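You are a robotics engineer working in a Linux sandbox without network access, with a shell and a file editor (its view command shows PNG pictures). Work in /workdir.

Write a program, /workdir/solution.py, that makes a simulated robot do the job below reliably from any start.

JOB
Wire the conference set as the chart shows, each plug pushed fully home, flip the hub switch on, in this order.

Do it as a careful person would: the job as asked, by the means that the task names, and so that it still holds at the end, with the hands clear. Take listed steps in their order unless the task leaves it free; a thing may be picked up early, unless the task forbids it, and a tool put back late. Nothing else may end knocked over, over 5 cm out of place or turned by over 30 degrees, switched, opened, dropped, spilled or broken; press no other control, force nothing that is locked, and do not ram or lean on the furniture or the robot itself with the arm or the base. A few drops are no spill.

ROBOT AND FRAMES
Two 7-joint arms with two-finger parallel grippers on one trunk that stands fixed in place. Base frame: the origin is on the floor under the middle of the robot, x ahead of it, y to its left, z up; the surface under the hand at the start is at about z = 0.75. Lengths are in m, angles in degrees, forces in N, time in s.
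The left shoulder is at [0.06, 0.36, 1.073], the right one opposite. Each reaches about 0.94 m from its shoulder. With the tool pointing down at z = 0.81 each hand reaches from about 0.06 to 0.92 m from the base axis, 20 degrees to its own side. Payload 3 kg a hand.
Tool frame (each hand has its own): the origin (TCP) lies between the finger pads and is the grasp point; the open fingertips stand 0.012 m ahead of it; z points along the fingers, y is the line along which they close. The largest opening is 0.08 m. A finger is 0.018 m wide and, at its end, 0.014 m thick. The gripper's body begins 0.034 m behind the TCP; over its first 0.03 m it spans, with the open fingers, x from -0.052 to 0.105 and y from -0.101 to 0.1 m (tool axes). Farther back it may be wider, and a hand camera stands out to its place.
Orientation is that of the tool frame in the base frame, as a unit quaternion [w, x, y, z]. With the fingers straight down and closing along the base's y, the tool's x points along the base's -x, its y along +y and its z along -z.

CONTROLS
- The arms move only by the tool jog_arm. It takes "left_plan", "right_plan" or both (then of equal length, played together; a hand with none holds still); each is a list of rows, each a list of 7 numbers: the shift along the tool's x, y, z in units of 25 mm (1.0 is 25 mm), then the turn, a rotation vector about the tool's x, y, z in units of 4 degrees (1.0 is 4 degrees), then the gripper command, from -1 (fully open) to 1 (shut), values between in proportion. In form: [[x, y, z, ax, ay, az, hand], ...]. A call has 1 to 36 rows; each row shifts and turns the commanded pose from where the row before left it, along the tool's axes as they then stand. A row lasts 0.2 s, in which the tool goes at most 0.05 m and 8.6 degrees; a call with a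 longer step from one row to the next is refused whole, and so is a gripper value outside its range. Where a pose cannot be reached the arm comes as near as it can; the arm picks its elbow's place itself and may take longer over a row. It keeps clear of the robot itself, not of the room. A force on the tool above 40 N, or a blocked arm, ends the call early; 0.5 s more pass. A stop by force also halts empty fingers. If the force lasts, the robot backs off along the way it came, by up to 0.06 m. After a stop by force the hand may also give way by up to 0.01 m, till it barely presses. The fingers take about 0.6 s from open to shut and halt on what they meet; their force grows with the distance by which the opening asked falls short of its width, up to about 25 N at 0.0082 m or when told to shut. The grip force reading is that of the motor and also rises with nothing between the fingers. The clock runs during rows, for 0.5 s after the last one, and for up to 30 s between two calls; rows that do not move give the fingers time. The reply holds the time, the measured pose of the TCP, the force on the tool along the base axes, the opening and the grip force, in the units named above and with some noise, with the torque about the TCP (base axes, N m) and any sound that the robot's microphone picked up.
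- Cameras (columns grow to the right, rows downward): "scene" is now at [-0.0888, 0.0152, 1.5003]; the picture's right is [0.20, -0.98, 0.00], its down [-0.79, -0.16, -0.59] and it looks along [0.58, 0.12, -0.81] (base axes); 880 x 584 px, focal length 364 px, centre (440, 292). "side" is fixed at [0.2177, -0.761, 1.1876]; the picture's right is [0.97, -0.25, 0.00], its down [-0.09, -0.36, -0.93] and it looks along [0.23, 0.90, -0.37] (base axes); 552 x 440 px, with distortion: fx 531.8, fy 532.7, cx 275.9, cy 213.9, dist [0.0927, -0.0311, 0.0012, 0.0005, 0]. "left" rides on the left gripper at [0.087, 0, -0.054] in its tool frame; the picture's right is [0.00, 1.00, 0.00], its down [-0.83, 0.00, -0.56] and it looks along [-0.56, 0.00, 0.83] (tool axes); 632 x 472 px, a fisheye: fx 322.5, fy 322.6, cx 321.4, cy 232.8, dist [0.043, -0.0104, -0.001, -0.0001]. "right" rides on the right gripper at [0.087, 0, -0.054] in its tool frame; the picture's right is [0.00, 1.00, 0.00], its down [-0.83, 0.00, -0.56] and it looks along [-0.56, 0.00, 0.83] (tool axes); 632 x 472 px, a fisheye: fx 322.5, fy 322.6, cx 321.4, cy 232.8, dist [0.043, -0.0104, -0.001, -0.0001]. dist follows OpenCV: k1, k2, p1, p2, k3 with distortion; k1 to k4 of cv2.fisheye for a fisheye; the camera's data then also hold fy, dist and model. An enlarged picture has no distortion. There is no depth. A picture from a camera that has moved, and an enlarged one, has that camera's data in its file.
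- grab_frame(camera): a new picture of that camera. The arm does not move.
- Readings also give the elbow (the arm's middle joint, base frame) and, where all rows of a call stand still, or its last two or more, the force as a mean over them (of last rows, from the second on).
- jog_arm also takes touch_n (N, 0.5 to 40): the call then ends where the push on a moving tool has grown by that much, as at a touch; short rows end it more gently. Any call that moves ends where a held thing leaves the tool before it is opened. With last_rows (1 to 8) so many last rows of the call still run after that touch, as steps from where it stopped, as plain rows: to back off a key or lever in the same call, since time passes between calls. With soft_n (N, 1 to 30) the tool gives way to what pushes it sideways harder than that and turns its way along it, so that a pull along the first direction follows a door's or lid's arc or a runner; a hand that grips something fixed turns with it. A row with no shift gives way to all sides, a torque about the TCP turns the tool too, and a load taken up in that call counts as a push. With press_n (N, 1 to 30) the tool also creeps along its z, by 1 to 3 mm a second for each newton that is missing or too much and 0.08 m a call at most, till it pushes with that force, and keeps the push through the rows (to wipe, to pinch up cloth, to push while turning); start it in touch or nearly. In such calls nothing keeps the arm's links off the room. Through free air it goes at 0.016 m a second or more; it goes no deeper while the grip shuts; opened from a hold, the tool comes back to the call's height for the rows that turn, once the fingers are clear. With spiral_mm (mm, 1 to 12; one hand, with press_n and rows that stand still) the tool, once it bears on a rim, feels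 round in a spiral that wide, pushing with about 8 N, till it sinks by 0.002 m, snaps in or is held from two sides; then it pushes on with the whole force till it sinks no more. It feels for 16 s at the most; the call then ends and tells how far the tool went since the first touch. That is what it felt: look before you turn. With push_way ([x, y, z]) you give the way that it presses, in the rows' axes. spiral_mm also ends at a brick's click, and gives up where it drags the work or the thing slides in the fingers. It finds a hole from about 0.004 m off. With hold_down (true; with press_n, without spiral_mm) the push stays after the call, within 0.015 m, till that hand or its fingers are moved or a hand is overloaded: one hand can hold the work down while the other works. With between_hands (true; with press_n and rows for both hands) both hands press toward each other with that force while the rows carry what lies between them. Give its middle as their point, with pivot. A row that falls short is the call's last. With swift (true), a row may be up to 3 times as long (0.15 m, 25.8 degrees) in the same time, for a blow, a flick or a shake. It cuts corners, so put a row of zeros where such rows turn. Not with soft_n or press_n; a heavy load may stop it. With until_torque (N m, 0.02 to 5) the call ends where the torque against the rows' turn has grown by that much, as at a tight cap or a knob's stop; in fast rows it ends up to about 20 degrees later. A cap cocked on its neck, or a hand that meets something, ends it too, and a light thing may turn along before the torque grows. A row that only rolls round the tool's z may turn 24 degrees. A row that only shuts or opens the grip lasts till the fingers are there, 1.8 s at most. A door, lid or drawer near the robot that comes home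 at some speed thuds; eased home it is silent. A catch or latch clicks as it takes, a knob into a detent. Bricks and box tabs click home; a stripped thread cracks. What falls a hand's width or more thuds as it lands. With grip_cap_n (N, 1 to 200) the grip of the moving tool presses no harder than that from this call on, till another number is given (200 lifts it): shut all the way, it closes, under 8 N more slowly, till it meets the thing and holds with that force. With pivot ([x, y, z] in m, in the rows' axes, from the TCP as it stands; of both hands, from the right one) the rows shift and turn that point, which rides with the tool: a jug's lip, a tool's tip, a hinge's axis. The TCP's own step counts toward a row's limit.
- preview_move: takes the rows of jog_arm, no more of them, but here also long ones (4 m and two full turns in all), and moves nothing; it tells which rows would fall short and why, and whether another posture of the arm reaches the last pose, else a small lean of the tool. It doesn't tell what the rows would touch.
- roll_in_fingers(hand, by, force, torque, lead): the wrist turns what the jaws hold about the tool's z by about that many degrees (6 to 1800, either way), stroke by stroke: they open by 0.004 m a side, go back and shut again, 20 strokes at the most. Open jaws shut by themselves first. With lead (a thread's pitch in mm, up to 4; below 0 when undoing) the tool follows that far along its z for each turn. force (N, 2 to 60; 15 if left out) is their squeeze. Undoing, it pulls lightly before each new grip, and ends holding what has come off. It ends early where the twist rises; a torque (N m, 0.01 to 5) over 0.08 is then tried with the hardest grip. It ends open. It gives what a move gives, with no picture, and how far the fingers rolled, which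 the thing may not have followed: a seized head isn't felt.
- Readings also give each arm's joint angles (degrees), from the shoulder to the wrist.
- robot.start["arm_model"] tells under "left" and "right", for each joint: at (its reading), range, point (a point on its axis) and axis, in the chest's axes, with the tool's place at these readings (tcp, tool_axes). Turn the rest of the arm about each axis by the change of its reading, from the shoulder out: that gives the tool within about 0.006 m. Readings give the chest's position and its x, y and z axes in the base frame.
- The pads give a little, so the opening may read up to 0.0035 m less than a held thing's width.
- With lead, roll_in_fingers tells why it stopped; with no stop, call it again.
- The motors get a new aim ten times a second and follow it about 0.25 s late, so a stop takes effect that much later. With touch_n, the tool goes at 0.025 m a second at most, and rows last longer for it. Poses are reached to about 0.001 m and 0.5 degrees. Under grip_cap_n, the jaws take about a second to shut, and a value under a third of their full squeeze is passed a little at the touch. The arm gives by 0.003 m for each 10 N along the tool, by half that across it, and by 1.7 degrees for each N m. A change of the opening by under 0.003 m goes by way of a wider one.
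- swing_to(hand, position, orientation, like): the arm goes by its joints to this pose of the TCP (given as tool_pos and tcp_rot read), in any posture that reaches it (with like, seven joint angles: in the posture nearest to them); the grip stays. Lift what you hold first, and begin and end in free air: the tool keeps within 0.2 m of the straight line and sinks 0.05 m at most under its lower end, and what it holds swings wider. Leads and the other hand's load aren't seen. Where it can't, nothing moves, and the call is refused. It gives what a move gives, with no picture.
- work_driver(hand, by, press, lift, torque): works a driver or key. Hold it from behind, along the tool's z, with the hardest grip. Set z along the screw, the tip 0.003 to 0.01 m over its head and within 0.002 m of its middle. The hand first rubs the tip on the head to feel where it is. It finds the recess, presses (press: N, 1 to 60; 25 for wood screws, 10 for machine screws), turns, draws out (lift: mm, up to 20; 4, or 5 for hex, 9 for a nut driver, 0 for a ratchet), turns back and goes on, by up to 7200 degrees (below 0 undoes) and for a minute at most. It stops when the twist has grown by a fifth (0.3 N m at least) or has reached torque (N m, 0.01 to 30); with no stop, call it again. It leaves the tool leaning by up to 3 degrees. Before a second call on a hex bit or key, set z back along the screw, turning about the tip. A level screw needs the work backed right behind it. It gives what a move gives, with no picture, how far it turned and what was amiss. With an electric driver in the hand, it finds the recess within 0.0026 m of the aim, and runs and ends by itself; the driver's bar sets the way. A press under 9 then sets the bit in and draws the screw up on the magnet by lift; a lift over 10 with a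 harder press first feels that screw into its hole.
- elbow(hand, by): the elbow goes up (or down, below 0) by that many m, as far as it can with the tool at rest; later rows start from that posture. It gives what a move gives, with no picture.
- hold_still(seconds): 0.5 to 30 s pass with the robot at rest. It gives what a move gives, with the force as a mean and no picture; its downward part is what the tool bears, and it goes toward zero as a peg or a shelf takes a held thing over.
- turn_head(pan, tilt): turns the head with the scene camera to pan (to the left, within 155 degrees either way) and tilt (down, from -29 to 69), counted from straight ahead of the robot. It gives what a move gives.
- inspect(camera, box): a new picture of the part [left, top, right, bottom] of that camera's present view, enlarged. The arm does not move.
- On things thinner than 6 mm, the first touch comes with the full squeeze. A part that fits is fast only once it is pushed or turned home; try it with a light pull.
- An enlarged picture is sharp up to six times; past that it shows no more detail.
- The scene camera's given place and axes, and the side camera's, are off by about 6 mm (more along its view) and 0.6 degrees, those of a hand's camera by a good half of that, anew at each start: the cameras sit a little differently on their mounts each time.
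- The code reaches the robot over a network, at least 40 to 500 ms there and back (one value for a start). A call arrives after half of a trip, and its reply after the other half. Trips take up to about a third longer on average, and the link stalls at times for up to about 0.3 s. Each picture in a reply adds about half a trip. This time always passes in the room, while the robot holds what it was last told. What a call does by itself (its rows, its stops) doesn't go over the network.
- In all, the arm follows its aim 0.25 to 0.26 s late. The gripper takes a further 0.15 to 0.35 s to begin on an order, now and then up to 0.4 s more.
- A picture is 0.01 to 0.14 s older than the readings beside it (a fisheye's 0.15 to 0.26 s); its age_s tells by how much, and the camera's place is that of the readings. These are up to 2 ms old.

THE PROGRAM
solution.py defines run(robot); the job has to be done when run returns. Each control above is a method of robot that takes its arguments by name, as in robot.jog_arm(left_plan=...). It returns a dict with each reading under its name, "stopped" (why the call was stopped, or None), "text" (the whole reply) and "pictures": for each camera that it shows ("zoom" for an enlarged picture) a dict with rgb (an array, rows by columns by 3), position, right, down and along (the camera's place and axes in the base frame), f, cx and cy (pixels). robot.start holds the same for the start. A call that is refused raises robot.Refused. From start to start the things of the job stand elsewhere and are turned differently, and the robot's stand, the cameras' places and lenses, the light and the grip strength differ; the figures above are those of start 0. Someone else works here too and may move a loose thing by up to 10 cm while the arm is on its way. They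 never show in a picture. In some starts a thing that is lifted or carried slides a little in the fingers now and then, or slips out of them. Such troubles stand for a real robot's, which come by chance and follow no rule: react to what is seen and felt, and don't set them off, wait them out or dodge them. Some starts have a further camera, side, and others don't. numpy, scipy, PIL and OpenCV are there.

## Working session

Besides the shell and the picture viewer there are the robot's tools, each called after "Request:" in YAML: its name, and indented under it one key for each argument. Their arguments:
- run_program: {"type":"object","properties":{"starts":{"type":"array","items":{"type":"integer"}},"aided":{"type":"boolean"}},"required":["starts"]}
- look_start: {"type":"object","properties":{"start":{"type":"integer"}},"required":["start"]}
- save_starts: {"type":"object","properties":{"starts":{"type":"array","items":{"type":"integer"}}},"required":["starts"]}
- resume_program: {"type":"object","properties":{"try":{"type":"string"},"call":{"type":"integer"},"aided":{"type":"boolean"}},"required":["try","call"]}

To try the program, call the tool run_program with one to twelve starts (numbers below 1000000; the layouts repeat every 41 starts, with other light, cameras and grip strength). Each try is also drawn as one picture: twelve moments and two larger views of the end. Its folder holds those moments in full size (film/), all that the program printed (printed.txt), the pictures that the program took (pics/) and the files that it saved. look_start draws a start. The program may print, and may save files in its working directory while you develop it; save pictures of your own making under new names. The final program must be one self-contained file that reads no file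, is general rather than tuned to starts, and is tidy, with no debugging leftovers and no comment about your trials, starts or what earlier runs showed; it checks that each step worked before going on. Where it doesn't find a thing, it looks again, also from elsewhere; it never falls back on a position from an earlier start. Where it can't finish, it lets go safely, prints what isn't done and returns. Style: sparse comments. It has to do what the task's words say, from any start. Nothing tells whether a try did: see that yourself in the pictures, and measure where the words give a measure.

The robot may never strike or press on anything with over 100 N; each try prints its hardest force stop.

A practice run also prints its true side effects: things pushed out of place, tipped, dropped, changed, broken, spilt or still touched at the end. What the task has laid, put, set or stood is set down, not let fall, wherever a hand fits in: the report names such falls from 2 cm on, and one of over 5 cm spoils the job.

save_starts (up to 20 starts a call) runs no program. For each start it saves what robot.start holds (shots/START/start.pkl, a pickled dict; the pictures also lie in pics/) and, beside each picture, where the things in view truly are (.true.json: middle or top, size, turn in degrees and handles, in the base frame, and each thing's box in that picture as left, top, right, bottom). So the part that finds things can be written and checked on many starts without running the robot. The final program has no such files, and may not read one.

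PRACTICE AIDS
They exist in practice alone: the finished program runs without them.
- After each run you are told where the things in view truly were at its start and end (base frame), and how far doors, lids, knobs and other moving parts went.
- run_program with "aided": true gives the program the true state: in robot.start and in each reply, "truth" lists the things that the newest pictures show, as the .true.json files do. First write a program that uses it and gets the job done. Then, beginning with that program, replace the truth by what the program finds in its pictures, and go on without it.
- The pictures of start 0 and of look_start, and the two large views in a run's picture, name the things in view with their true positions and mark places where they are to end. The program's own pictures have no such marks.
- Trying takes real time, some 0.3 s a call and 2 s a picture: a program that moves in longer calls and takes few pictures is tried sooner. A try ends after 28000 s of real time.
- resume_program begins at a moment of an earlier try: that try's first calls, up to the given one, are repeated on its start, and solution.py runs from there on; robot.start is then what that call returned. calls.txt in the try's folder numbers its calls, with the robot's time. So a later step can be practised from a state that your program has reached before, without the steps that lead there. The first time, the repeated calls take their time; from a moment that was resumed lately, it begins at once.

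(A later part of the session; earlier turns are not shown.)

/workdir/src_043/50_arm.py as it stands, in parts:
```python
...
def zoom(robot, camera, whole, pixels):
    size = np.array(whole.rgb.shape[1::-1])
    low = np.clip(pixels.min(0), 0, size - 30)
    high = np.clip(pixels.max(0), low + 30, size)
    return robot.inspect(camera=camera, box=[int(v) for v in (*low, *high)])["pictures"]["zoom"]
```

Request:
run_program:
  starts: [31,32,33,34,35,36,37,38,39,40]

```text
start 31: the program ran to its end; ended at 617 s after 310 calls; force stops 0; side effects: none; picture: runs/046_start31/film.png
truly, at the start (base frame, m): black lead middle [0.296, 0.223, 0.752]; black plug middle [0.343, 0.313, 0.756], turned -78.0 degrees; black plug middle [0.464, 0.276, 0.756], turned -60.0 degrees; white lead middle [0.377, -0.181, 0.752]; white plug middle [0.509, -0.136, 0.755], turned -86.0 degrees; white plug middle [0.514, -0.208, 0.755], turned -86.0 degrees; red lead middle [0.379, -0.008, 0.752]; red plug middle [0.478, 0.093, 0.756], turned -59.0 degrees; red plug middle [0.515, 0.031, 0.756], turned -59.0 degrees; blue lead middle [0.327, 0.201, 0.753]; blue plug middle [0.467, 0.223, 0.756], turned -94.0 degrees; blue plug middle [0.46, 0.152, 0.756], turned -96.0 degrees; green lead middle [0.399, -0.31, 0.752]; green plug middle [0.528, -0.251, 0.756], turned -80.0 degrees; green plug middle [0.54, -0.322, 0.756], turned -80.0 degrees; hub switch middle [0.629, -0.041, 0.814], slid to 0.0 (shut 0.0, open 0.012)
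truly, at the end (base frame, m): black lead middle [0.468, 0.249, 0.764]; black plug middle [0.578, 0.407, 0.781], turned -92.0 degrees; black plug middle [0.579, 0.089, 0.782], turned -91.0 degrees; white lead middle [0.455, 0.163, 0.764]; white plug middle [0.579, 0.286, 0.782], turned -90.0 degrees; white plug middle [0.579, 0.05, 0.782], turned -90.0 degrees; red lead middle [0.448, 0.092, 0.76]; red plug middle [0.58, 0.181, 0.782], turned -87.0 degrees; red plug middle [0.581, 0.013, 0.782], turned -90.0 degrees; blue lead middle [0.483, -0.032, 0.767]; blue plug middle [0.581, -0.025, 0.782], turned -90.0 degrees; blue plug middle [0.581, -0.167, 0.782], turned -90.0 degrees; green lead middle [0.452, -0.179, 0.763]; green plug middle [0.581, -0.063, 0.782], turned -90.0 degrees; green plug middle [0.577, -0.292, 0.782], turned -85.0 degrees; hub switch middle [0.63, -0.053, 0.814], slid to 0.012 (shut 0.0, open 0.012)
truly, parts that move: hub switch slides from 0 (shut) to 12 (open) mm: 0 at the start, 0 to 12 on the way, 12 at the end
All ten plugs are home and the hub is switched on.

start 32: the program ran to its end; ended at 449 s after 223 calls; force stops 0; side effects: none; picture: runs/046_start32/film.png
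truly, at the start (base frame, m): black lead middle [0.344, 0.467, 0.752]; black plug middle [0.479, 0.502, 0.756], turned -90.0 degrees; black plug middle [0.479, 0.43, 0.756], turned -90.0 degrees; white lead middle [0.378, -0.046, 0.752]; white plug middle [0.516, -0.026, 0.755], turned -97.0 degrees; white plug middle [0.507, -0.097, 0.755], turned -97.0 degrees; red lead middle [0.372, 0.129, 0.752]; red plug middle [0.51, 0.163, 0.756], turned -91.0 degrees; red plug middle [0.509, 0.091, 0.756], turned -91.0 degrees; blue lead middle [0.395, 0.267, 0.752]; blue plug middle [0.514, 0.345, 0.756], turned -71.0 degrees; blue plug middle [0.536, 0.276, 0.756], turned -72.0 degrees; green lead middle [0.37, -0.272, 0.752]; green plug middle [0.477, -0.18, 0.756], turned -64.0 degrees; green plug middle [0.509, -0.245, 0.756], turned -64.0 degrees; hub switch middle [0.615, 0.053, 0.814], slid to 0.0 (shut 0.0, open 0.012)
truly, at the end (base frame, m): black lead middle [0.468, 0.35, 0.764]; black plug middle [0.575, 0.508, 0.782], turned -98.0 degrees; black plug middle [0.577, 0.184, 0.782], turned -93.0 degrees; white lead middle [0.454, 0.275, 0.764]; white plug middle [0.579, 0.397, 0.782], turned -90.0 degrees; white plug middle [0.575, 0.146, 0.781], turned -93.0 degrees; red lead middle [0.445, 0.185, 0.762]; red plug middle [0.579, 0.272, 0.782], turned -93.0 degrees; red plug middle [0.576, 0.108, 0.782], turned -92.0 degrees; blue lead middle [0.443, 0.007, 0.764]; blue plug middle [0.575, 0.07, 0.782], turned -93.0 degrees; blue plug middle [0.581, -0.063, 0.782], turned -91.0 degrees; green lead middle [0.448, -0.076, 0.763]; green plug middle [0.572, 0.032, 0.782], turned -93.0 degrees; green plug middle [0.58, -0.189, 0.782], turned -92.0 degrees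; hub switch middle [0.622, 0.04, 0.814], slid to 0.012 (shut 0.0, open 0.012)
truly, parts that move: hub switch slides from 0 (shut) to 12 (open) mm: 0 at the start, 0 to 12 on the way, 12 at the end
All ten plugs are home and the hub is switched on.

start 33: the program ran to its end; ended at 598 s after 318 calls; force stops 0; side effects: none; picture: runs/046_start33/film.png
truly, at the start (base frame, m): black lead middle [0.327, 0.233, 0.752]; black plug middle [0.421, 0.337, 0.756], turned -57.0 degrees; black plug middle [0.46, 0.276, 0.756], turned -57.0 degrees; white lead middle [0.338, -0.127, 0.752]; white plug middle [0.478, -0.125, 0.755], turned -104.0 degrees; white plug middle [0.461, -0.195, 0.755], turned -104.0 degrees; red lead middle [0.401, -0.001, 0.752]; red plug middle [0.54, 0.029, 0.756], turned -93.0 degrees; red plug middle [0.536, -0.043, 0.756], turned -93.0 degrees; blue lead middle [0.282, 0.016, 0.751]; blue plug middle [0.41, 0.08, 0.756], turned -78.0 degrees; blue plug middle [0.423, 0.008, 0.756], turned -77.0 degrees; green lead middle [0.344, -0.354, 0.752]; green plug middle [0.47, -0.291, 0.756], turned -78.0 degrees; green plug middle [0.485, -0.361, 0.756], turned -78.0 degrees; hub switch middle [0.629, -0.041, 0.814], slid to 0.0 (shut 0.0, open 0.012)
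truly, at the end (base frame, m): black lead middle [0.465, 0.242, 0.764]; black plug middle [0.579, 0.395, 0.782], turned -90.0 degrees; black plug middle [0.579, 0.089, 0.782], turned -90.0 degrees; white lead middle [0.453, 0.178, 0.765]; white plug middle [0.574, 0.302, 0.782], turned -91.0 degrees; white plug middle [0.579, 0.051, 0.782], turned -90.0 degrees; red lead middle [0.45, 0.089, 0.762]; red plug middle [0.581, 0.193, 0.782], turned -90.0 degrees; red plug middle [0.581, 0.013, 0.782], turned -90.0 degrees; blue lead middle [0.446, -0.08, 0.764]; blue plug middle [0.581, -0.025, 0.782], turned -90.0 degrees; blue plug middle [0.578, -0.15, 0.782], turned -97.0 degrees; green lead middle [0.452, -0.183, 0.764]; green plug middle [0.581, -0.063, 0.782], turned -90.0 degrees; green plug middle [0.577, -0.296, 0.782], turned -86.0 degrees; hub switch middle [0.63, -0.053, 0.814], slid to 0.012 (shut 0.0, open 0.012)
truly, parts that move: hub switch slides from 0 (shut) to 12 (open) mm: 0 at the start, 0 to 12 on the way, 12 at the end
All ten plugs are home and the hub is switched on.

start 34: the program ran to its end; ended at 500 s after 272 calls; force stops 1, the hardest at 40 N; side effects: none; picture: runs/046_start34/film.png
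truly, at the start (base frame, m): black lead middle [0.298, 0.328, 0.752]; black plug middle [0.429, 0.378, 0.756], turned -84.0 degrees; black plug middle [0.437, 0.307, 0.756], turned -84.0 degrees; white lead middle [0.331, -0.197, 0.752]; white plug middle [0.442, -0.112, 0.755], turned -67.0 degrees; white plug middle [0.47, -0.178, 0.755], turned -67.0 degrees; red lead middle [0.361, -0.083, 0.752]; red plug middle [0.468, 0.01, 0.756], turned -64.0 degrees; red plug middle [0.5, -0.055, 0.756], turned -64.0 degrees; blue lead middle [0.401, 0.209, 0.752]; blue plug middle [0.534, 0.259, 0.756], turned -84.0 degrees; blue plug middle [0.541, 0.188, 0.756], turned -84.0 degrees; green lead middle [0.297, -0.31, 0.752]; green plug middle [0.437, -0.286, 0.756], turned -95.0 degrees; green plug middle [0.43, -0.358, 0.756], turned -95.0 degrees; hub switch middle [0.615, -0.042, 0.814], slid to 0.0 (shut 0.0, open 0.012)
truly, at the end (base frame, m): black lead middle [0.462, 0.23, 0.764]; black plug middle [0.574, 0.392, 0.782], turned -78.0 degrees; black plug middle [0.579, 0.083, 0.782], turned -90.0 degrees; white lead middle [0.456, 0.173, 0.765]; white plug middle [0.579, 0.297, 0.782], turned -90.0 degrees; white plug middle [0.579, 0.045, 0.781], turned -90.0 degrees; red lead middle [0.45, 0.098, 0.762]; red plug middle [0.58, 0.201, 0.782], turned -88.0 degrees; red plug middle [0.581, 0.007, 0.782], turned -90.0 degrees; blue lead middle [0.444, -0.092, 0.763]; blue plug middle [0.581, -0.031, 0.782], turned -90.0 degrees; blue plug middle [0.576, -0.154, 0.782], turned -103.0 degrees; green lead middle [0.455, -0.186, 0.763]; green plug middle [0.581, -0.069, 0.782], turned -90.0 degrees; green plug middle [0.581, -0.307, 0.782], turned -90.0 degrees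; hub switch middle [0.63, -0.059, 0.814], slid to 0.012 (shut 0.0, open 0.012)
truly, parts that move: hub switch slides from 0 (shut) to 12 (open) mm: 0 at the start, 0 to 12 on the way, 12 at the end
All ten plugs are home and the hub is switched on.

start 35: the program ran to its end; ended at 648 s after 326 calls; force stops 0; side effects: none; picture: runs/046_start35/film.png
truly, at the start (base frame, m): black lead middle [0.343, 0.289, 0.752]; black plug middle [0.442, 0.388, 0.756], turned -60.0 degrees; black plug middle [0.478, 0.325, 0.756], turned -60.0 degrees; white lead middle [0.397, -0.223, 0.752]; white plug middle [0.501, -0.13, 0.755], turned -63.0 degrees; white plug middle [0.533, -0.195, 0.755], turned -63.0 degrees; red lead middle [0.355, -0.04, 0.752]; red plug middle [0.475, 0.036, 0.756], turned -72.0 degrees; red plug middle [0.497, -0.033, 0.756], turned -73.0 degrees; blue lead middle [0.291, 0.12, 0.752]; blue plug middle [0.418, 0.183, 0.756], turned -78.0 degrees; blue plug middle [0.433, 0.113, 0.756], turned -78.0 degrees; green lead middle [0.277, -0.249, 0.75]; green plug middle [0.414, -0.236, 0.756], turned -100.0 degrees; green plug middle [0.404, -0.329, 0.756], turned -112.0 degrees; hub switch middle [0.614, -0.049, 0.814], slid to 0.0 (shut 0.0, open 0.012)
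truly, at the end (base frame, m): black lead middle [0.464, 0.243, 0.764]; black plug middle [0.579, 0.403, 0.782], turned -90.0 degrees; black plug middle [0.568, 0.081, 0.782], turned -91.0 degrees; white lead middle [0.453, 0.155, 0.763]; white plug middle [0.576, 0.292, 0.782], turned -95.0 degrees; white plug middle [0.568, 0.043, 0.782], turned -90.0 degrees; red lead middle [0.443, 0.09, 0.762]; red plug middle [0.581, 0.18, 0.782], turned -90.0 degrees; red plug middle [0.571, 0.005, 0.782], turned -90.0 degrees; blue lead middle [0.443, -0.104, 0.765]; blue plug middle [0.571, -0.033, 0.782], turned -90.0 degrees; blue plug middle [0.581, -0.161, 0.782], turned -92.0 degrees; green lead middle [0.44, -0.19, 0.763]; green plug middle [0.571, -0.071, 0.782], turned -89.0 degrees; green plug middle [0.563, -0.304, 0.782], turned -85.0 degrees; hub switch middle [0.62, -0.061, 0.814], slid to 0.012 (shut 0.0, open 0.012)
truly, parts that move: hub switch slides from 0 (shut) to 12 (open) mm: 0 at the start, 0 to 12 on the way, 12 at the end
All ten plugs are home and the hub is switched on.

start 36: the program ran to its end; ended at 634 s after 317 calls; force stops 0; side effects: none; picture: runs/046_start36/film.png
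truly, at the start (base frame, m): black lead middle [0.376, 0.285, 0.752]; black plug middle [0.502, 0.345, 0.756], turned -82.0 degrees; black plug middle [0.516, 0.274, 0.756], turned -80.0 degrees; white lead middle [0.361, -0.119, 0.752]; white plug middle [0.494, -0.076, 0.755], turned -87.0 degrees; white plug middle [0.498, -0.148, 0.755], turned -87.0 degrees; red lead middle [0.381, 0.083, 0.752]; red plug middle [0.522, 0.064, 0.756], turned -113.0 degrees; red plug middle [0.494, -0.003, 0.756], turned -113.0 degrees; blue lead middle [0.37, 0.239, 0.754]; blue plug middle [0.513, 0.235, 0.756], turned -104.0 degrees; blue plug middle [0.489, 0.167, 0.756], turned -109.0 degrees; green lead middle [0.327, -0.302, 0.752]; green plug middle [0.449, -0.231, 0.756], turned -75.0 degrees; green plug middle [0.468, -0.301, 0.756], turned -75.0 degrees; hub switch middle [0.625, -0.035, 0.814], slid to 0.0 (shut 0.0, open 0.012)
truly, at the end (base frame, m): black lead middle [0.467, 0.257, 0.764]; black plug middle [0.577, 0.414, 0.782], turned -93.0 degrees; black plug middle [0.579, 0.1, 0.782], turned -89.0 degrees; white lead middle [0.453, 0.18, 0.766]; white plug middle [0.576, 0.282, 0.782], turned -87.0 degrees; white plug middle [0.579, 0.062, 0.782], turned -90.0 degrees; red lead middle [0.448, 0.104, 0.762]; red plug middle [0.581, 0.192, 0.782], turned -90.0 degrees; red plug middle [0.581, 0.024, 0.782], turned -90.0 degrees; blue lead middle [0.447, -0.098, 0.762]; blue plug middle [0.581, -0.014, 0.782], turned -90.0 degrees; blue plug middle [0.577, -0.17, 0.782], turned -82.0 degrees; green lead middle [0.454, -0.179, 0.764]; green plug middle [0.581, -0.052, 0.782], turned -90.0 degrees; green plug middle [0.577, -0.307, 0.782], turned -94.0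 degrees; hub switch middle [0.63, -0.042, 0.814], slid to 0.012 (shut 0.0, open 0.012)
truly, parts that move: hub switch slides from 0 (shut) to 12 (open) mm: 0 at the start, 0 to 12 on the way, 12 at the end
All ten plugs are home and the hub is switched on.

start 37: the program ran to its end; ended at 457 s after 237 calls; force stops 1, the hardest at 40 N; side effects: none; picture: runs/046_start37/film.png
truly, at the start (base frame, m): black lead middle [0.372, 0.37, 0.752]; black plug middle [0.512, 0.363, 0.756], turned -108.0 degrees; black plug middle [0.49, 0.295, 0.756], turned -108.0 degrees; white lead middle [0.383, -0.206, 0.752]; white plug middle [0.516, -0.163, 0.755], turned -87.0 degrees; white plug middle [0.52, -0.235, 0.755], turned -87.0 degrees; red lead middle [0.382, 0.073, 0.752]; red plug middle [0.509, 0.112, 0.756], turned -96.0 degrees; red plug middle [0.528, 0.04, 0.756], turned -86.0 degrees; blue lead middle [0.294, 0.142, 0.752]; blue plug middle [0.434, 0.16, 0.756], turned -97.0 degrees; blue plug middle [0.425, 0.089, 0.756], turned -97.0 degrees; green lead middle [0.313, -0.341, 0.752]; green plug middle [0.424, -0.255, 0.756], turned -67.0 degrees; green plug middle [0.453, -0.319, 0.756], turned -66.0 degrees; hub switch middle [0.612, -0.051, 0.814], slid to 0.0 (shut 0.0, open 0.012)
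truly, at the end (base frame, m): black lead middle [0.462, 0.241, 0.764]; black plug middle [0.572, 0.396, 0.782], turned -91.0 degrees; black plug middle [0.577, 0.083, 0.782], turned -93.0 degrees; white lead middle [0.453, 0.173, 0.765]; white plug middle [0.578, 0.291, 0.782], turned -87.0 degrees; white plug middle [0.575, 0.045, 0.782], turned -94.0 degrees; red lead middle [0.444, 0.089, 0.762]; red plug middle [0.581, 0.166, 0.782], turned -90.0 degrees; red plug middle [0.575, 0.007, 0.782], turned -94.0 degrees; blue lead middle [0.443, -0.087, 0.764]; blue plug middle [0.572, -0.031, 0.782], turned -94.0 degrees; blue plug middle [0.578, -0.167, 0.782], turned -85.0 degrees; green lead middle [0.451, -0.192, 0.763]; green plug middle [0.57, -0.069, 0.782], turned -94.0 degrees; green plug middle [0.581, -0.319, 0.782], turned -92.0 degrees; hub switch middle [0.619, -0.062, 0.814], slid to 0.012 (shut 0.0, open 0.012)
truly, parts that move: hub switch slides from 0 (shut) to 12 (open) mm: 0 at the start, 0 to 12 on the way, 12 at the end
All ten plugs are home and the hub is switched on.

start 38: the program ran to its end; ended at 462 s after 229 calls; force stops 0; side effects: none; picture: runs/046_start38/film.png
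truly, at the start (base frame, m): black lead middle [0.317, 0.345, 0.752]; black plug middle [0.456, 0.325, 0.756], turned -113.0 degrees; black plug middle [0.428, 0.259, 0.756], turned -113.0 degrees; white lead middle [0.32, -0.174, 0.752]; white plug middle [0.428, -0.085, 0.755], turned -65.0 degrees; white plug middle [0.458, -0.151, 0.755], turned -65.0 degrees; red lead middle [0.4, 0.137, 0.752]; red plug middle [0.536, 0.095, 0.756], turned -122.0 degrees; red plug middle [0.497, 0.034, 0.756], turned -123.0 degrees; blue lead middle [0.314, 0.182, 0.753]; blue plug middle [0.456, 0.223, 0.756], turned -87.0 degrees; blue plug middle [0.446, 0.134, 0.756], turned -95.0 degrees; green lead middle [0.352, -0.315, 0.752]; green plug middle [0.474, -0.245, 0.756], turned -75.0 degrees; green plug middle [0.493, -0.314, 0.756], turned -75.0 degrees; hub switch middle [0.629, -0.041, 0.814], slid to 0.0 (shut 0.0, open 0.012)
truly, at the end (base frame, m): black lead middle [0.466, 0.244, 0.765]; black plug middle [0.576, 0.406, 0.782], turned -84.0 degrees; black plug middle [0.579, 0.089, 0.782], turned -90.0 degrees; white lead middle [0.456, 0.176, 0.765]; white plug middle [0.579, 0.299, 0.782], turned -90.0 degrees; white plug middle [0.579, 0.051, 0.782], turned -90.0 degrees; red lead middle [0.447, 0.099, 0.762]; red plug middle [0.577, 0.194, 0.782], turned -81.0 degrees; red plug middle [0.581, 0.013, 0.782], turned -90.0 degrees; blue lead middle [0.445, -0.079, 0.764]; blue plug middle [0.582, -0.025, 0.782], turned -90.0 degrees; blue plug middle [0.575, -0.161, 0.782], turned -106.0 degrees; green lead middle [0.455, -0.188, 0.763]; green plug middle [0.581, -0.063, 0.782], turned -90.0 degrees; green plug middle [0.581, -0.307, 0.782], turned -90.0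 degrees; hub switch middle [0.63, -0.053, 0.814], slid to 0.012 (shut 0.0, open 0.012)
truly, parts that move: hub switch slides from 0 (shut) to 12 (open) mm: 0 at the start, 0 to 12 on the way, 12 at the end
All ten plugs are home and the hub is switched on.

start 39: the program ran to its end; ended at 525 s after 268 calls; force stops 0; side effects: none; picture: runs/046_start39/film.png
truly, at the start (base frame, m): black lead middle [0.345, 0.488, 0.752]; black plug middle [0.478, 0.447, 0.756], turned -122.0 degrees; black plug middle [0.44, 0.386, 0.756], turned -122.0 degrees; white lead middle [0.327, -0.055, 0.752]; white plug middle [0.458, -0.006, 0.755], turned -85.0 degrees; white plug middle [0.465, -0.078, 0.755], turned -85.0 degrees; red lead middle [0.385, 0.038, 0.752]; red plug middle [0.504, 0.101, 0.756], turned -67.0 degrees; red plug middle [0.531, 0.035, 0.756], turned -67.0 degrees; blue lead middle [0.372, 0.262, 0.752]; blue plug middle [0.513, 0.272, 0.756], turned -101.0 degrees; blue plug middle [0.499, 0.201, 0.756], turned -101.0 degrees; green lead middle [0.361, -0.361, 0.752]; green plug middle [0.455, -0.256, 0.756], turned -57.0 degrees; green plug middle [0.495, -0.316, 0.756], turned -57.0 degrees; hub switch middle [0.624, 0.01, 0.814], slid to 0.0 (shut 0.0, open 0.012)
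truly, at the end (base frame, m): black lead middle [0.459, 0.288, 0.764]; black plug middle [0.572, 0.441, 0.782], turned -90.0 degrees; black plug middle [0.576, 0.139, 0.781], turned -90.0 degrees; white lead middle [0.454, 0.224, 0.765]; white plug middle [0.578, 0.348, 0.782], turned -87.0 degrees; white plug middle [0.577, 0.101, 0.782], turned -89.0 degrees; red lead middle [0.449, 0.163, 0.763]; red plug middle [0.581, 0.243, 0.782], turned -90.0 degrees; red plug middle [0.58, 0.063, 0.782], turned -89.0 degrees; blue lead middle [0.445, -0.065, 0.764]; blue plug middle [0.58, 0.025, 0.782], turned -89.0 degrees; blue plug middle [0.576, -0.127, 0.782], turned -79.0 degrees; green lead middle [0.455, -0.134, 0.762]; green plug middle [0.58, -0.013, 0.781], turned -90.0 degrees; green plug middle [0.581, -0.258, 0.782], turned -90.0 degrees; hub switch middle [0.629, -0.002, 0.814], slid to 0.012 (shut 0.0, open 0.012)
truly, parts that move: hub switch slides from 0 (shut) to 12 (open) mm: 0 at the start, 0 to 12 on the way, 12 at the end
All ten plugs are home and the hub is switched on.

start 40: the program ran to its end; ended at 665 s after 300 calls; force stops 0; side effects: none; picture: runs/046_start40/film.png
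truly, at the start (base frame, m): black lead middle [0.344, 0.314, 0.752]; black plug middle [0.466, 0.382, 0.756], turned -76.0 degrees; black plug middle [0.484, 0.313, 0.756], turned -76.0 degrees; white lead middle [0.346, -0.062, 0.754]; white plug middle [0.471, -0.119, 0.756], turned -130.0 degrees; white plug middle [0.427, -0.178, 0.756], turned -130.0 degrees; red lead middle [0.389, -0.079, 0.754]; red plug middle [0.482, 0.028, 0.756], turned -57.0 degrees; red plug middle [0.523, -0.032, 0.756], turned -56.0 degrees; blue lead middle [0.267, 0.052, 0.75]; blue plug middle [0.399, 0.1, 0.756], turned -83.0 degrees; blue plug middle [0.405, 0.029, 0.756], turned -84.0 degrees; green lead middle [0.373, -0.384, 0.752]; green plug middle [0.474, -0.285, 0.756], turned -60.0 degrees; green plug middle [0.51, -0.348, 0.756], turned -60.0 degrees; hub switch middle [0.629, -0.041, 0.814], slid to 0.0 (shut 0.0, open 0.012)
truly, at the end (base frame, m): black lead middle [0.465, 0.243, 0.764]; black plug middle [0.577, 0.4, 0.782], turned -85.0 degrees; black plug middle [0.579, 0.089, 0.782], turned -91.0 degrees; white lead middle [0.466, 0.131, 0.769]; white plug middle [0.577, 0.29, 0.782], turned -85.0 degrees; white plug middle [0.579, 0.052, 0.782], turned -91.0 degrees; red lead middle [0.449, 0.099, 0.761]; red plug middle [0.577, 0.188, 0.782], turned -97.0 degrees; red plug middle [0.581, 0.013, 0.782], turned -90.0 degrees; blue lead middle [0.447, -0.104, 0.764]; blue plug middle [0.581, -0.025, 0.782], turned -90.0 degrees; blue plug middle [0.579, -0.173, 0.782], turned -95.0 degrees; green lead middle [0.452, -0.181, 0.763]; green plug middle [0.581, -0.063, 0.782], turned -90.0 degrees; green plug middle [0.575, -0.311, 0.782], turned -96.0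 degrees; hub switch middle [0.63, -0.053, 0.814], slid to 0.012 (shut 0.0, open 0.012)
truly, parts that move: hub switch slides from 0 (shut) to 12 (open) mm: 0 at the start, 0 to 12 on the way, 12 at the end
All ten plugs are home and the hub is switched on.
```

View /workdir/runs/046_start34/film.png

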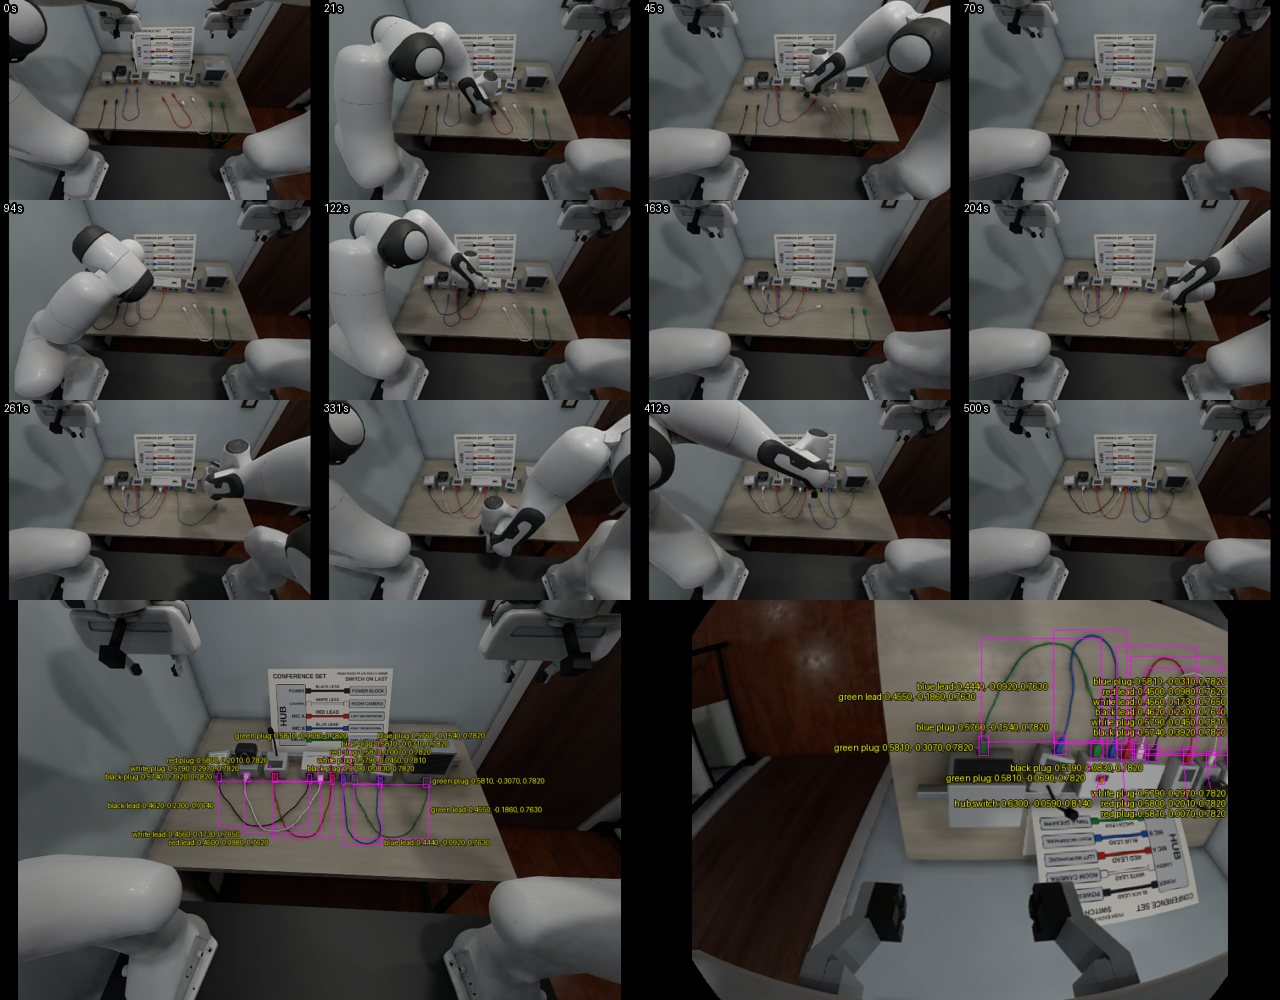

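```bash
cd /workdir && ls runs/046_start34 runs/046_start34/film; ls runs/046_start34/pics | wc -l; ls runs/046_start34/pics | tail -30; head -30 runs/046_start34/calls.txt; for s in 31 32 33 34 35 36 37 38 39 40; do echo == $s; grep -i -n "force\|slip\|left the\|thud" runs/046_start$s/calls.txt | head -5; done
```

```text
runs/046_start34:
calls.txt
film
film.png
pics
printed.txt
solution.py

runs/046_start34/film:
00_0s.png
01_21s.png
02_45s.png
03_70s.png
04_94s.png
05_122s.png
06_163s.png
07_204s.png
08_261s.png
09_331s.png
10_412s.png
11_500s.png
124
258_zoom.json
258_zoom.png
264_zoom.json
264_zoom.png
271_zoom.json
271_zoom.png
273_zoom.json
273_zoom.png
275_zoom.json
275_zoom.png
277_zoom.json
277_zoom.png
280_zoom.json
280_zoom.png
282_zoom.json
282_zoom.png
295_zoom.json
295_zoom.png
297_zoom.json
297_zoom.png
299_zoom.json
299_zoom.png
301_zoom.json
301_zoom.png
304_zoom.json
304_zoom.png
306_zoom.json
306_zoom.png
313_zoom.json
313_zoom.png
1 2.0 s swing_to
2 3.5 s jog_arm
3 3.6 s inspect
4 5.6 s swing_to
5 7.2 s jog_arm
6 7.2 s inspect
7 8.6 s turn_head
8 8.7 s grab_frame
9 8.8 s inspect
10 10.0 s inspect
11 10.1 s inspect
12 14.8 s swing_to
13 16.1 s jog_arm
14 16.2 s inspect
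15 18.9 s jog_arm
16 21.3 s jog_arm
17 22.1 s jog_arm
18 23.3 s jog_arm
19 25.4 s jog_arm
20 28.0 s jog_arm
21 28.1 s inspect
22 30.8 s jog_arm
23 34.1 s jog_arm
24 35.7 s jog_arm
25 38.1 s jog_arm
26 39.9 s swing_to
27 40.0 s inspect
28 44.0 s swing_to
29 45.4 s jog_arm
30 45.4 s inspect
== 31
== 32
== 33
== 34
== 35
== 36
== 37
== 38
== 39
== 40
```

```bash
cd /workdir && cat > fin.py <<'E'
import glob, json, sys
from PIL import Image, ImageDraw
import numpy as np
run=sys.argv[1]; starts=[int(s) for s in sys.argv[2:]]
W,H=520,360
M=Image.new('RGB',(W*3,H*((len(starts)+2)//3)))
for k,s in enumerate(starts):
    f=sorted(glob.glob(f'runs/{run}_start{s}/film/*.png'))[-1]
    im=Image.open(f).convert('RGB'); w,h=im.size
    c=im.crop((int(w*.24),int(h*.13),int(w*.74),int(h*.65))).resize((W,H),Image.LANCZOS)
    a=np.asarray(c).astype(float); a=np.clip(a*min(2.2,230/np.percentile(a,99)),0,255)
    c=Image.fromarray(a.astype('uint8'))
    ImageDraw.Draw(c).text((4,4),str(s),fill=(255,255,0))
    M.paste(c,(W*(k%3),H*(k//3)))
M.save('v/a.png'); print(w,h)
T=128
M=Image.new('RGB',(T*13,T*len(starts)))
for k,s in enumerate(starts):
    fs=sorted(glob.glob(f'runs/{run}_start{s}/pics/*zoom.png'))[-13:]
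    for j,f in enumerate(fs):
        im=Image.open(f).convert('RGB'); w,h=im.size
        m=min(w,h)*.3
        c=im.crop((int(w/2-m),int(h/2-m),int(w/2+m),int(h/2+m))).resize((T,T),Image.LANCZOS)
        a=np.asarray(c).astype(float); a=np.clip(a*min(3,230/np.percentile(a,99)),0,255)
        c=Image.fromarray(a.astype('uint8'))
        ImageDraw.Draw(c).text((2,2),f'{s}:'+f.split('/')[-1][:3],fill=(255,255,0))
        M.paste(c,(T*j,T*k))
M.save('v/b.png')
E
python fin.py 046 31 32 33 34 35 36 37 38 39 40; for s in 31 32 33 34 35 36 37 38 39 40; do echo $s $(grep -c inspect runs/046_start$s/calls.txt) $(ls runs/046_start$s/pics/*zoom.png | wc -l); done
```

```text
640 400
31 59 59
32 49 49
33 61 61
34 57 57
35 61 61
36 63 63
37 51 51
38 49 49
39 52 52
40 59 59
```

View /workdir/v/a.png

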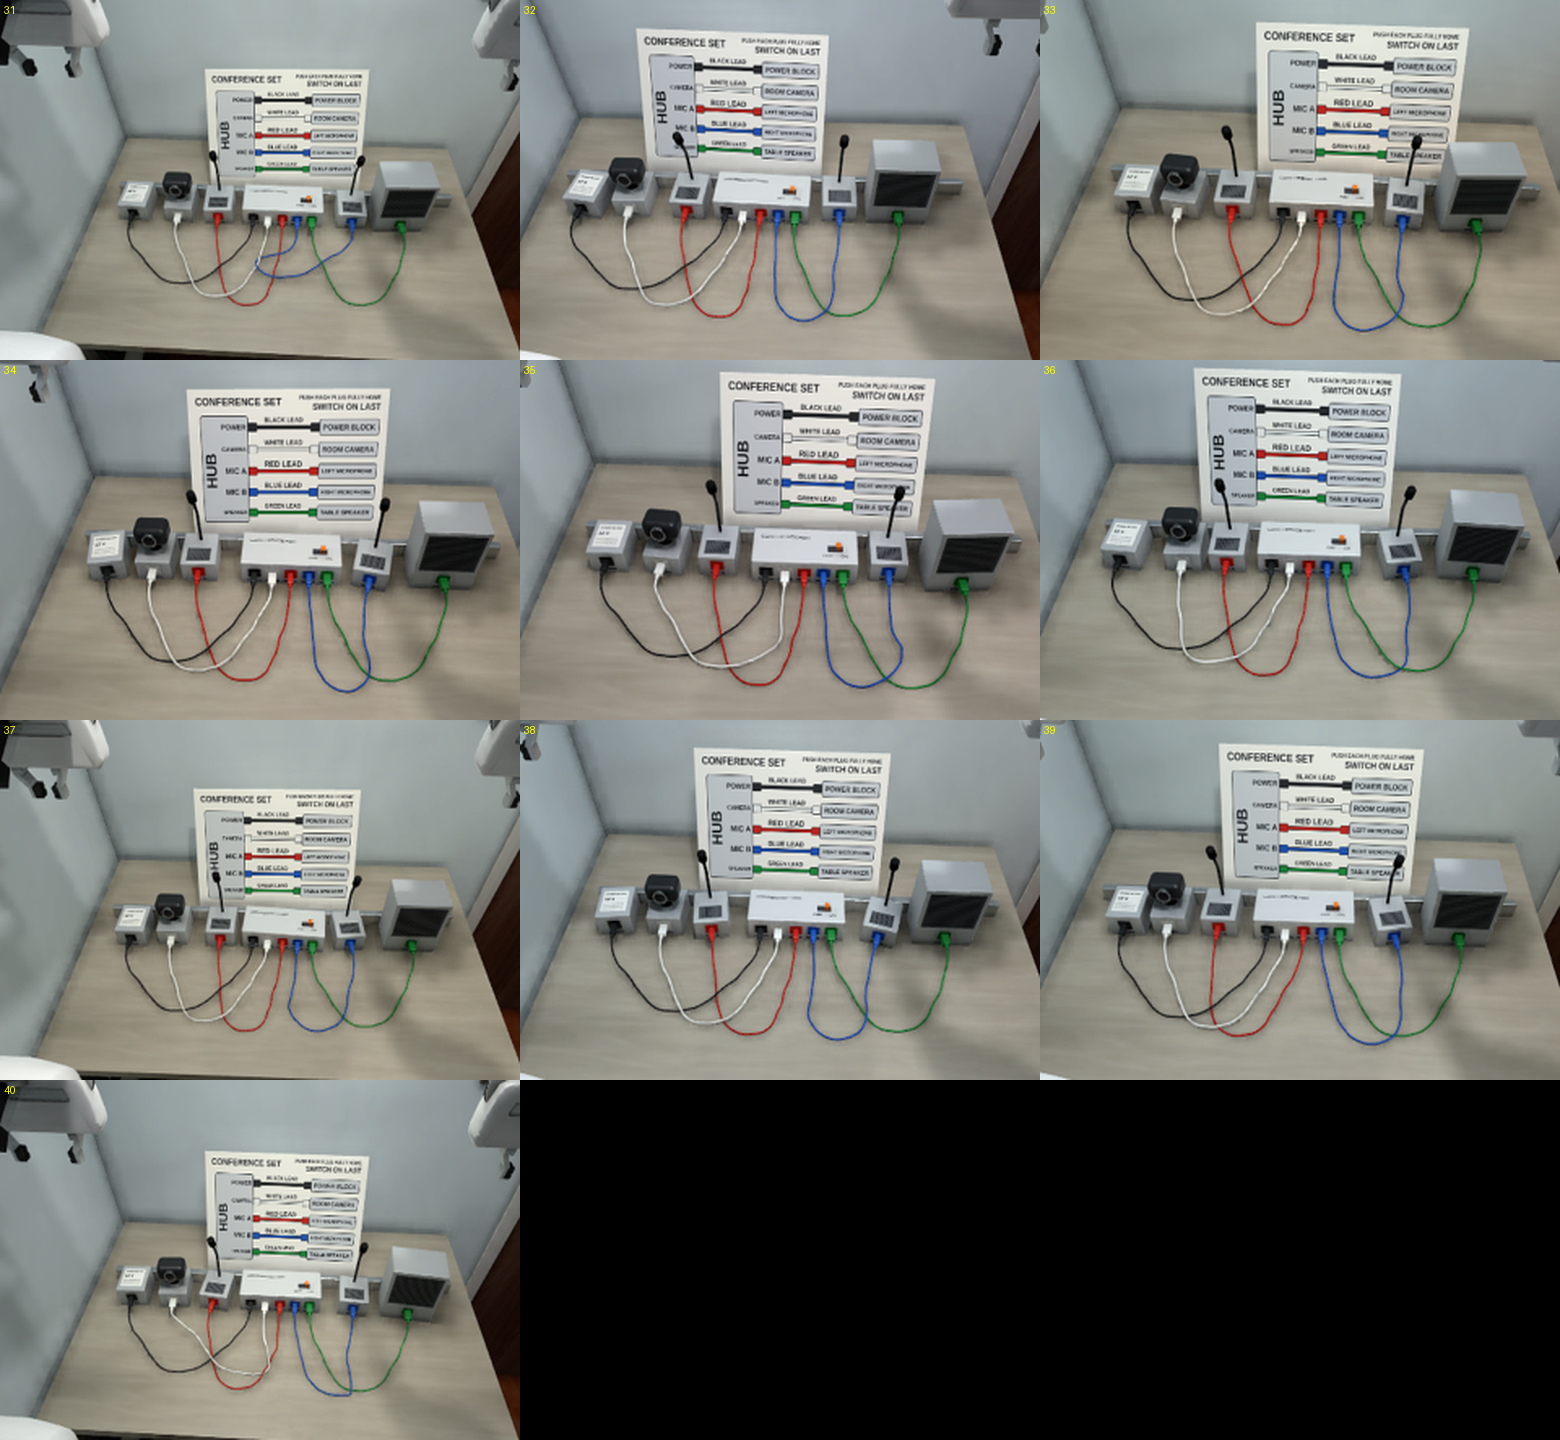

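View /workdir/v/b.png

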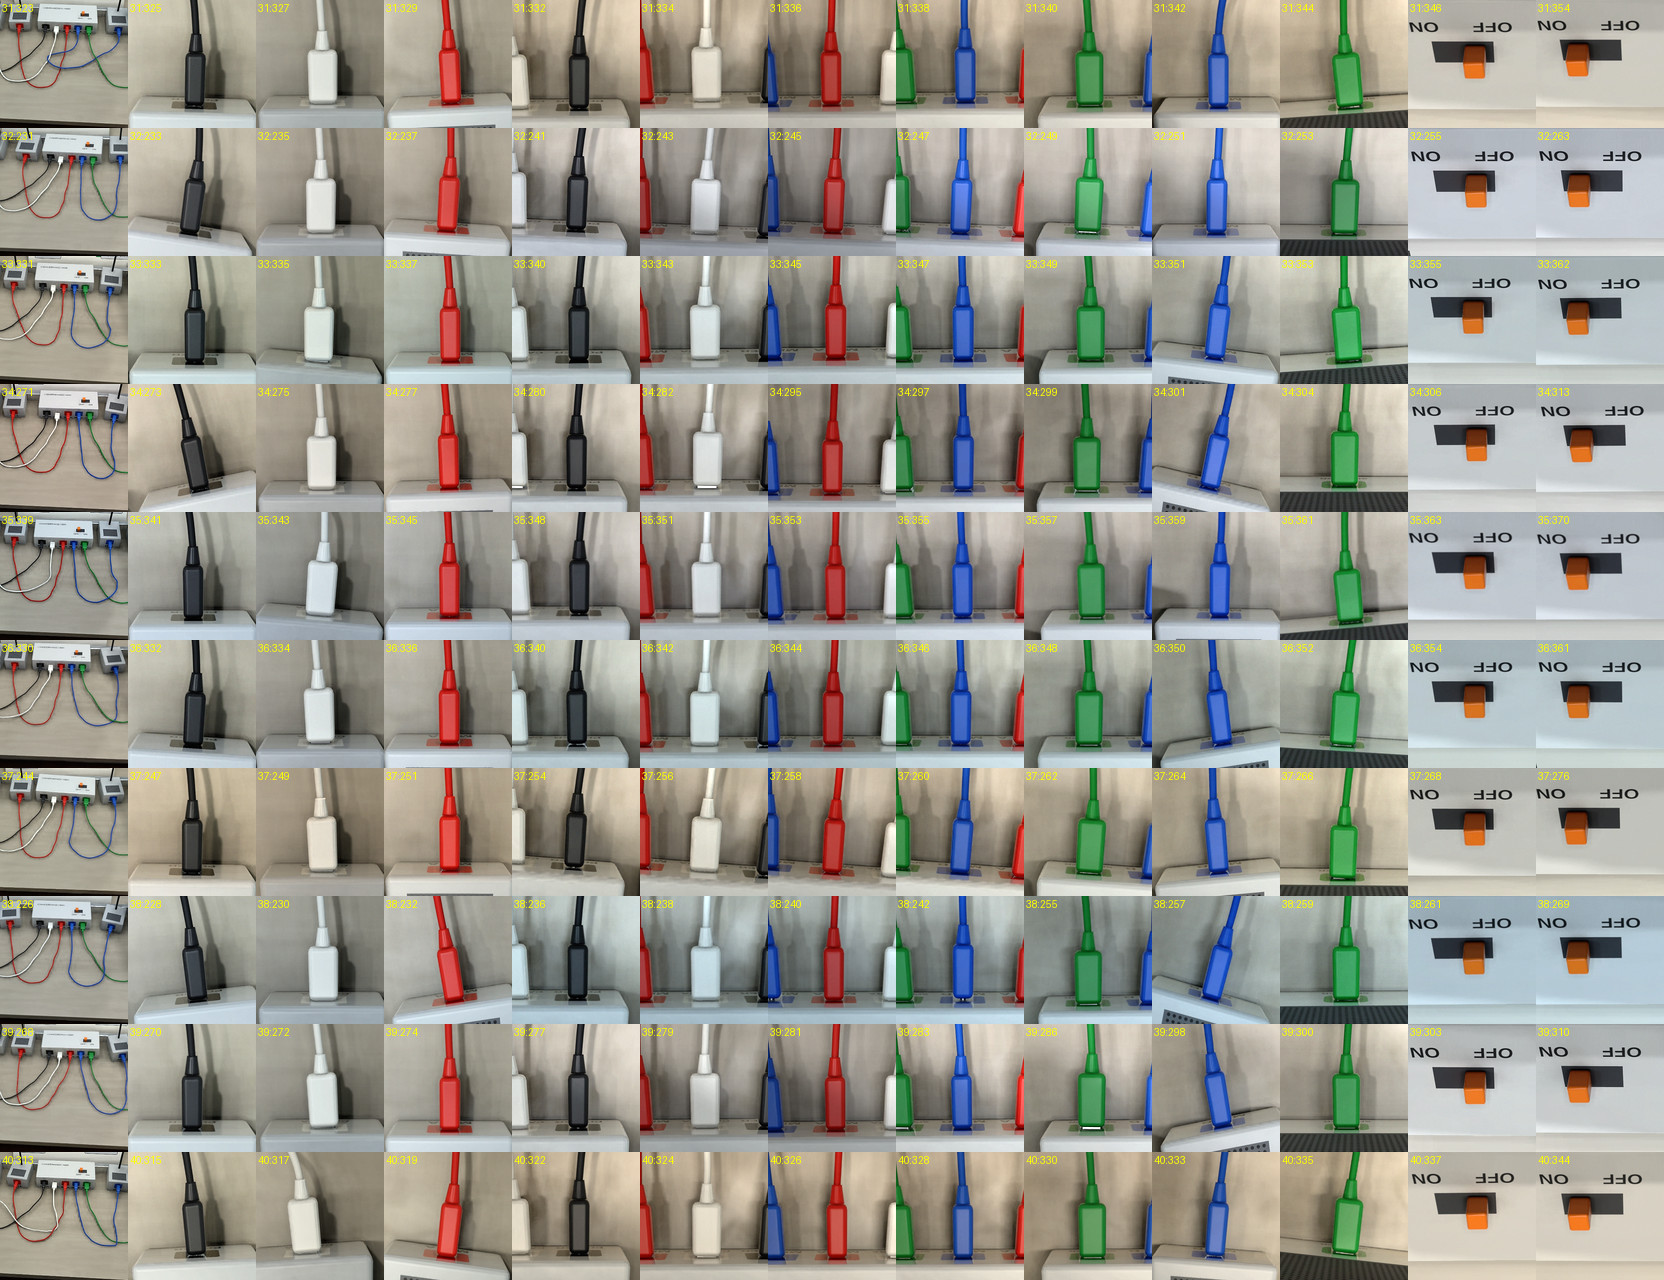

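```bash
cd /workdir && cat > fin2.py <<'E'
import sys
from PIL import Image, ImageDraw
import numpy as np
items=sys.argv[1:]
T=380
M=Image.new('RGB',(T*4,T*((len(items)+3)//4)))
for k,it in enumerate(items):
    s,n,z=it.split(':')
    im=Image.open(f'runs/046_start{s}/pics/{n}_zoom.png').convert('RGB'); w,h=im.size
    m=min(w,h)*float(z); cy=h/2+(0.12*h if float(z)<.4 else 0)
    c=im.crop((int(w/2-m),int(cy-m),int(w/2+m),int(cy+m))).resize((T,T),Image.LANCZOS)
    a=np.asarray(c).astype(float); a=np.clip(a*min(3,230/np.percentile(a,99)),0,255)
    c=Image.fromarray(a.astype('uint8'))
    ImageDraw.Draw(c).text((2,2),it,fill=(255,255,0))
    M.paste(c,(T*(k%4),T*(k//4)))
M.save('v/a.png')
E
python fin2.py 33:335:.18 34:282:.18 34:295:.42 34:299:.18 39:286:.18 39:303:.5 38:242:.18 38:255:.42 32:249:.18 31:340:.18 35:361:.18 40:335:.18; ls runs/046_start39/pics | tail -4; cat runs/046_start39/pics/310_zoom.json
```

```text
303_zoom.json
303_zoom.png
310_zoom.json
310_zoom.png
{"position": [0.4716, 0.0214, 0.9421], "right": [-0.015, 0.9999, -0.0008], "down": [0.7396, 0.0116, 0.6729], "along": [0.6729, 0.0095, -0.7397], "f": 1227.9, "cx": 441.4, "cy": 133.1, "age_s": 0.231}
```

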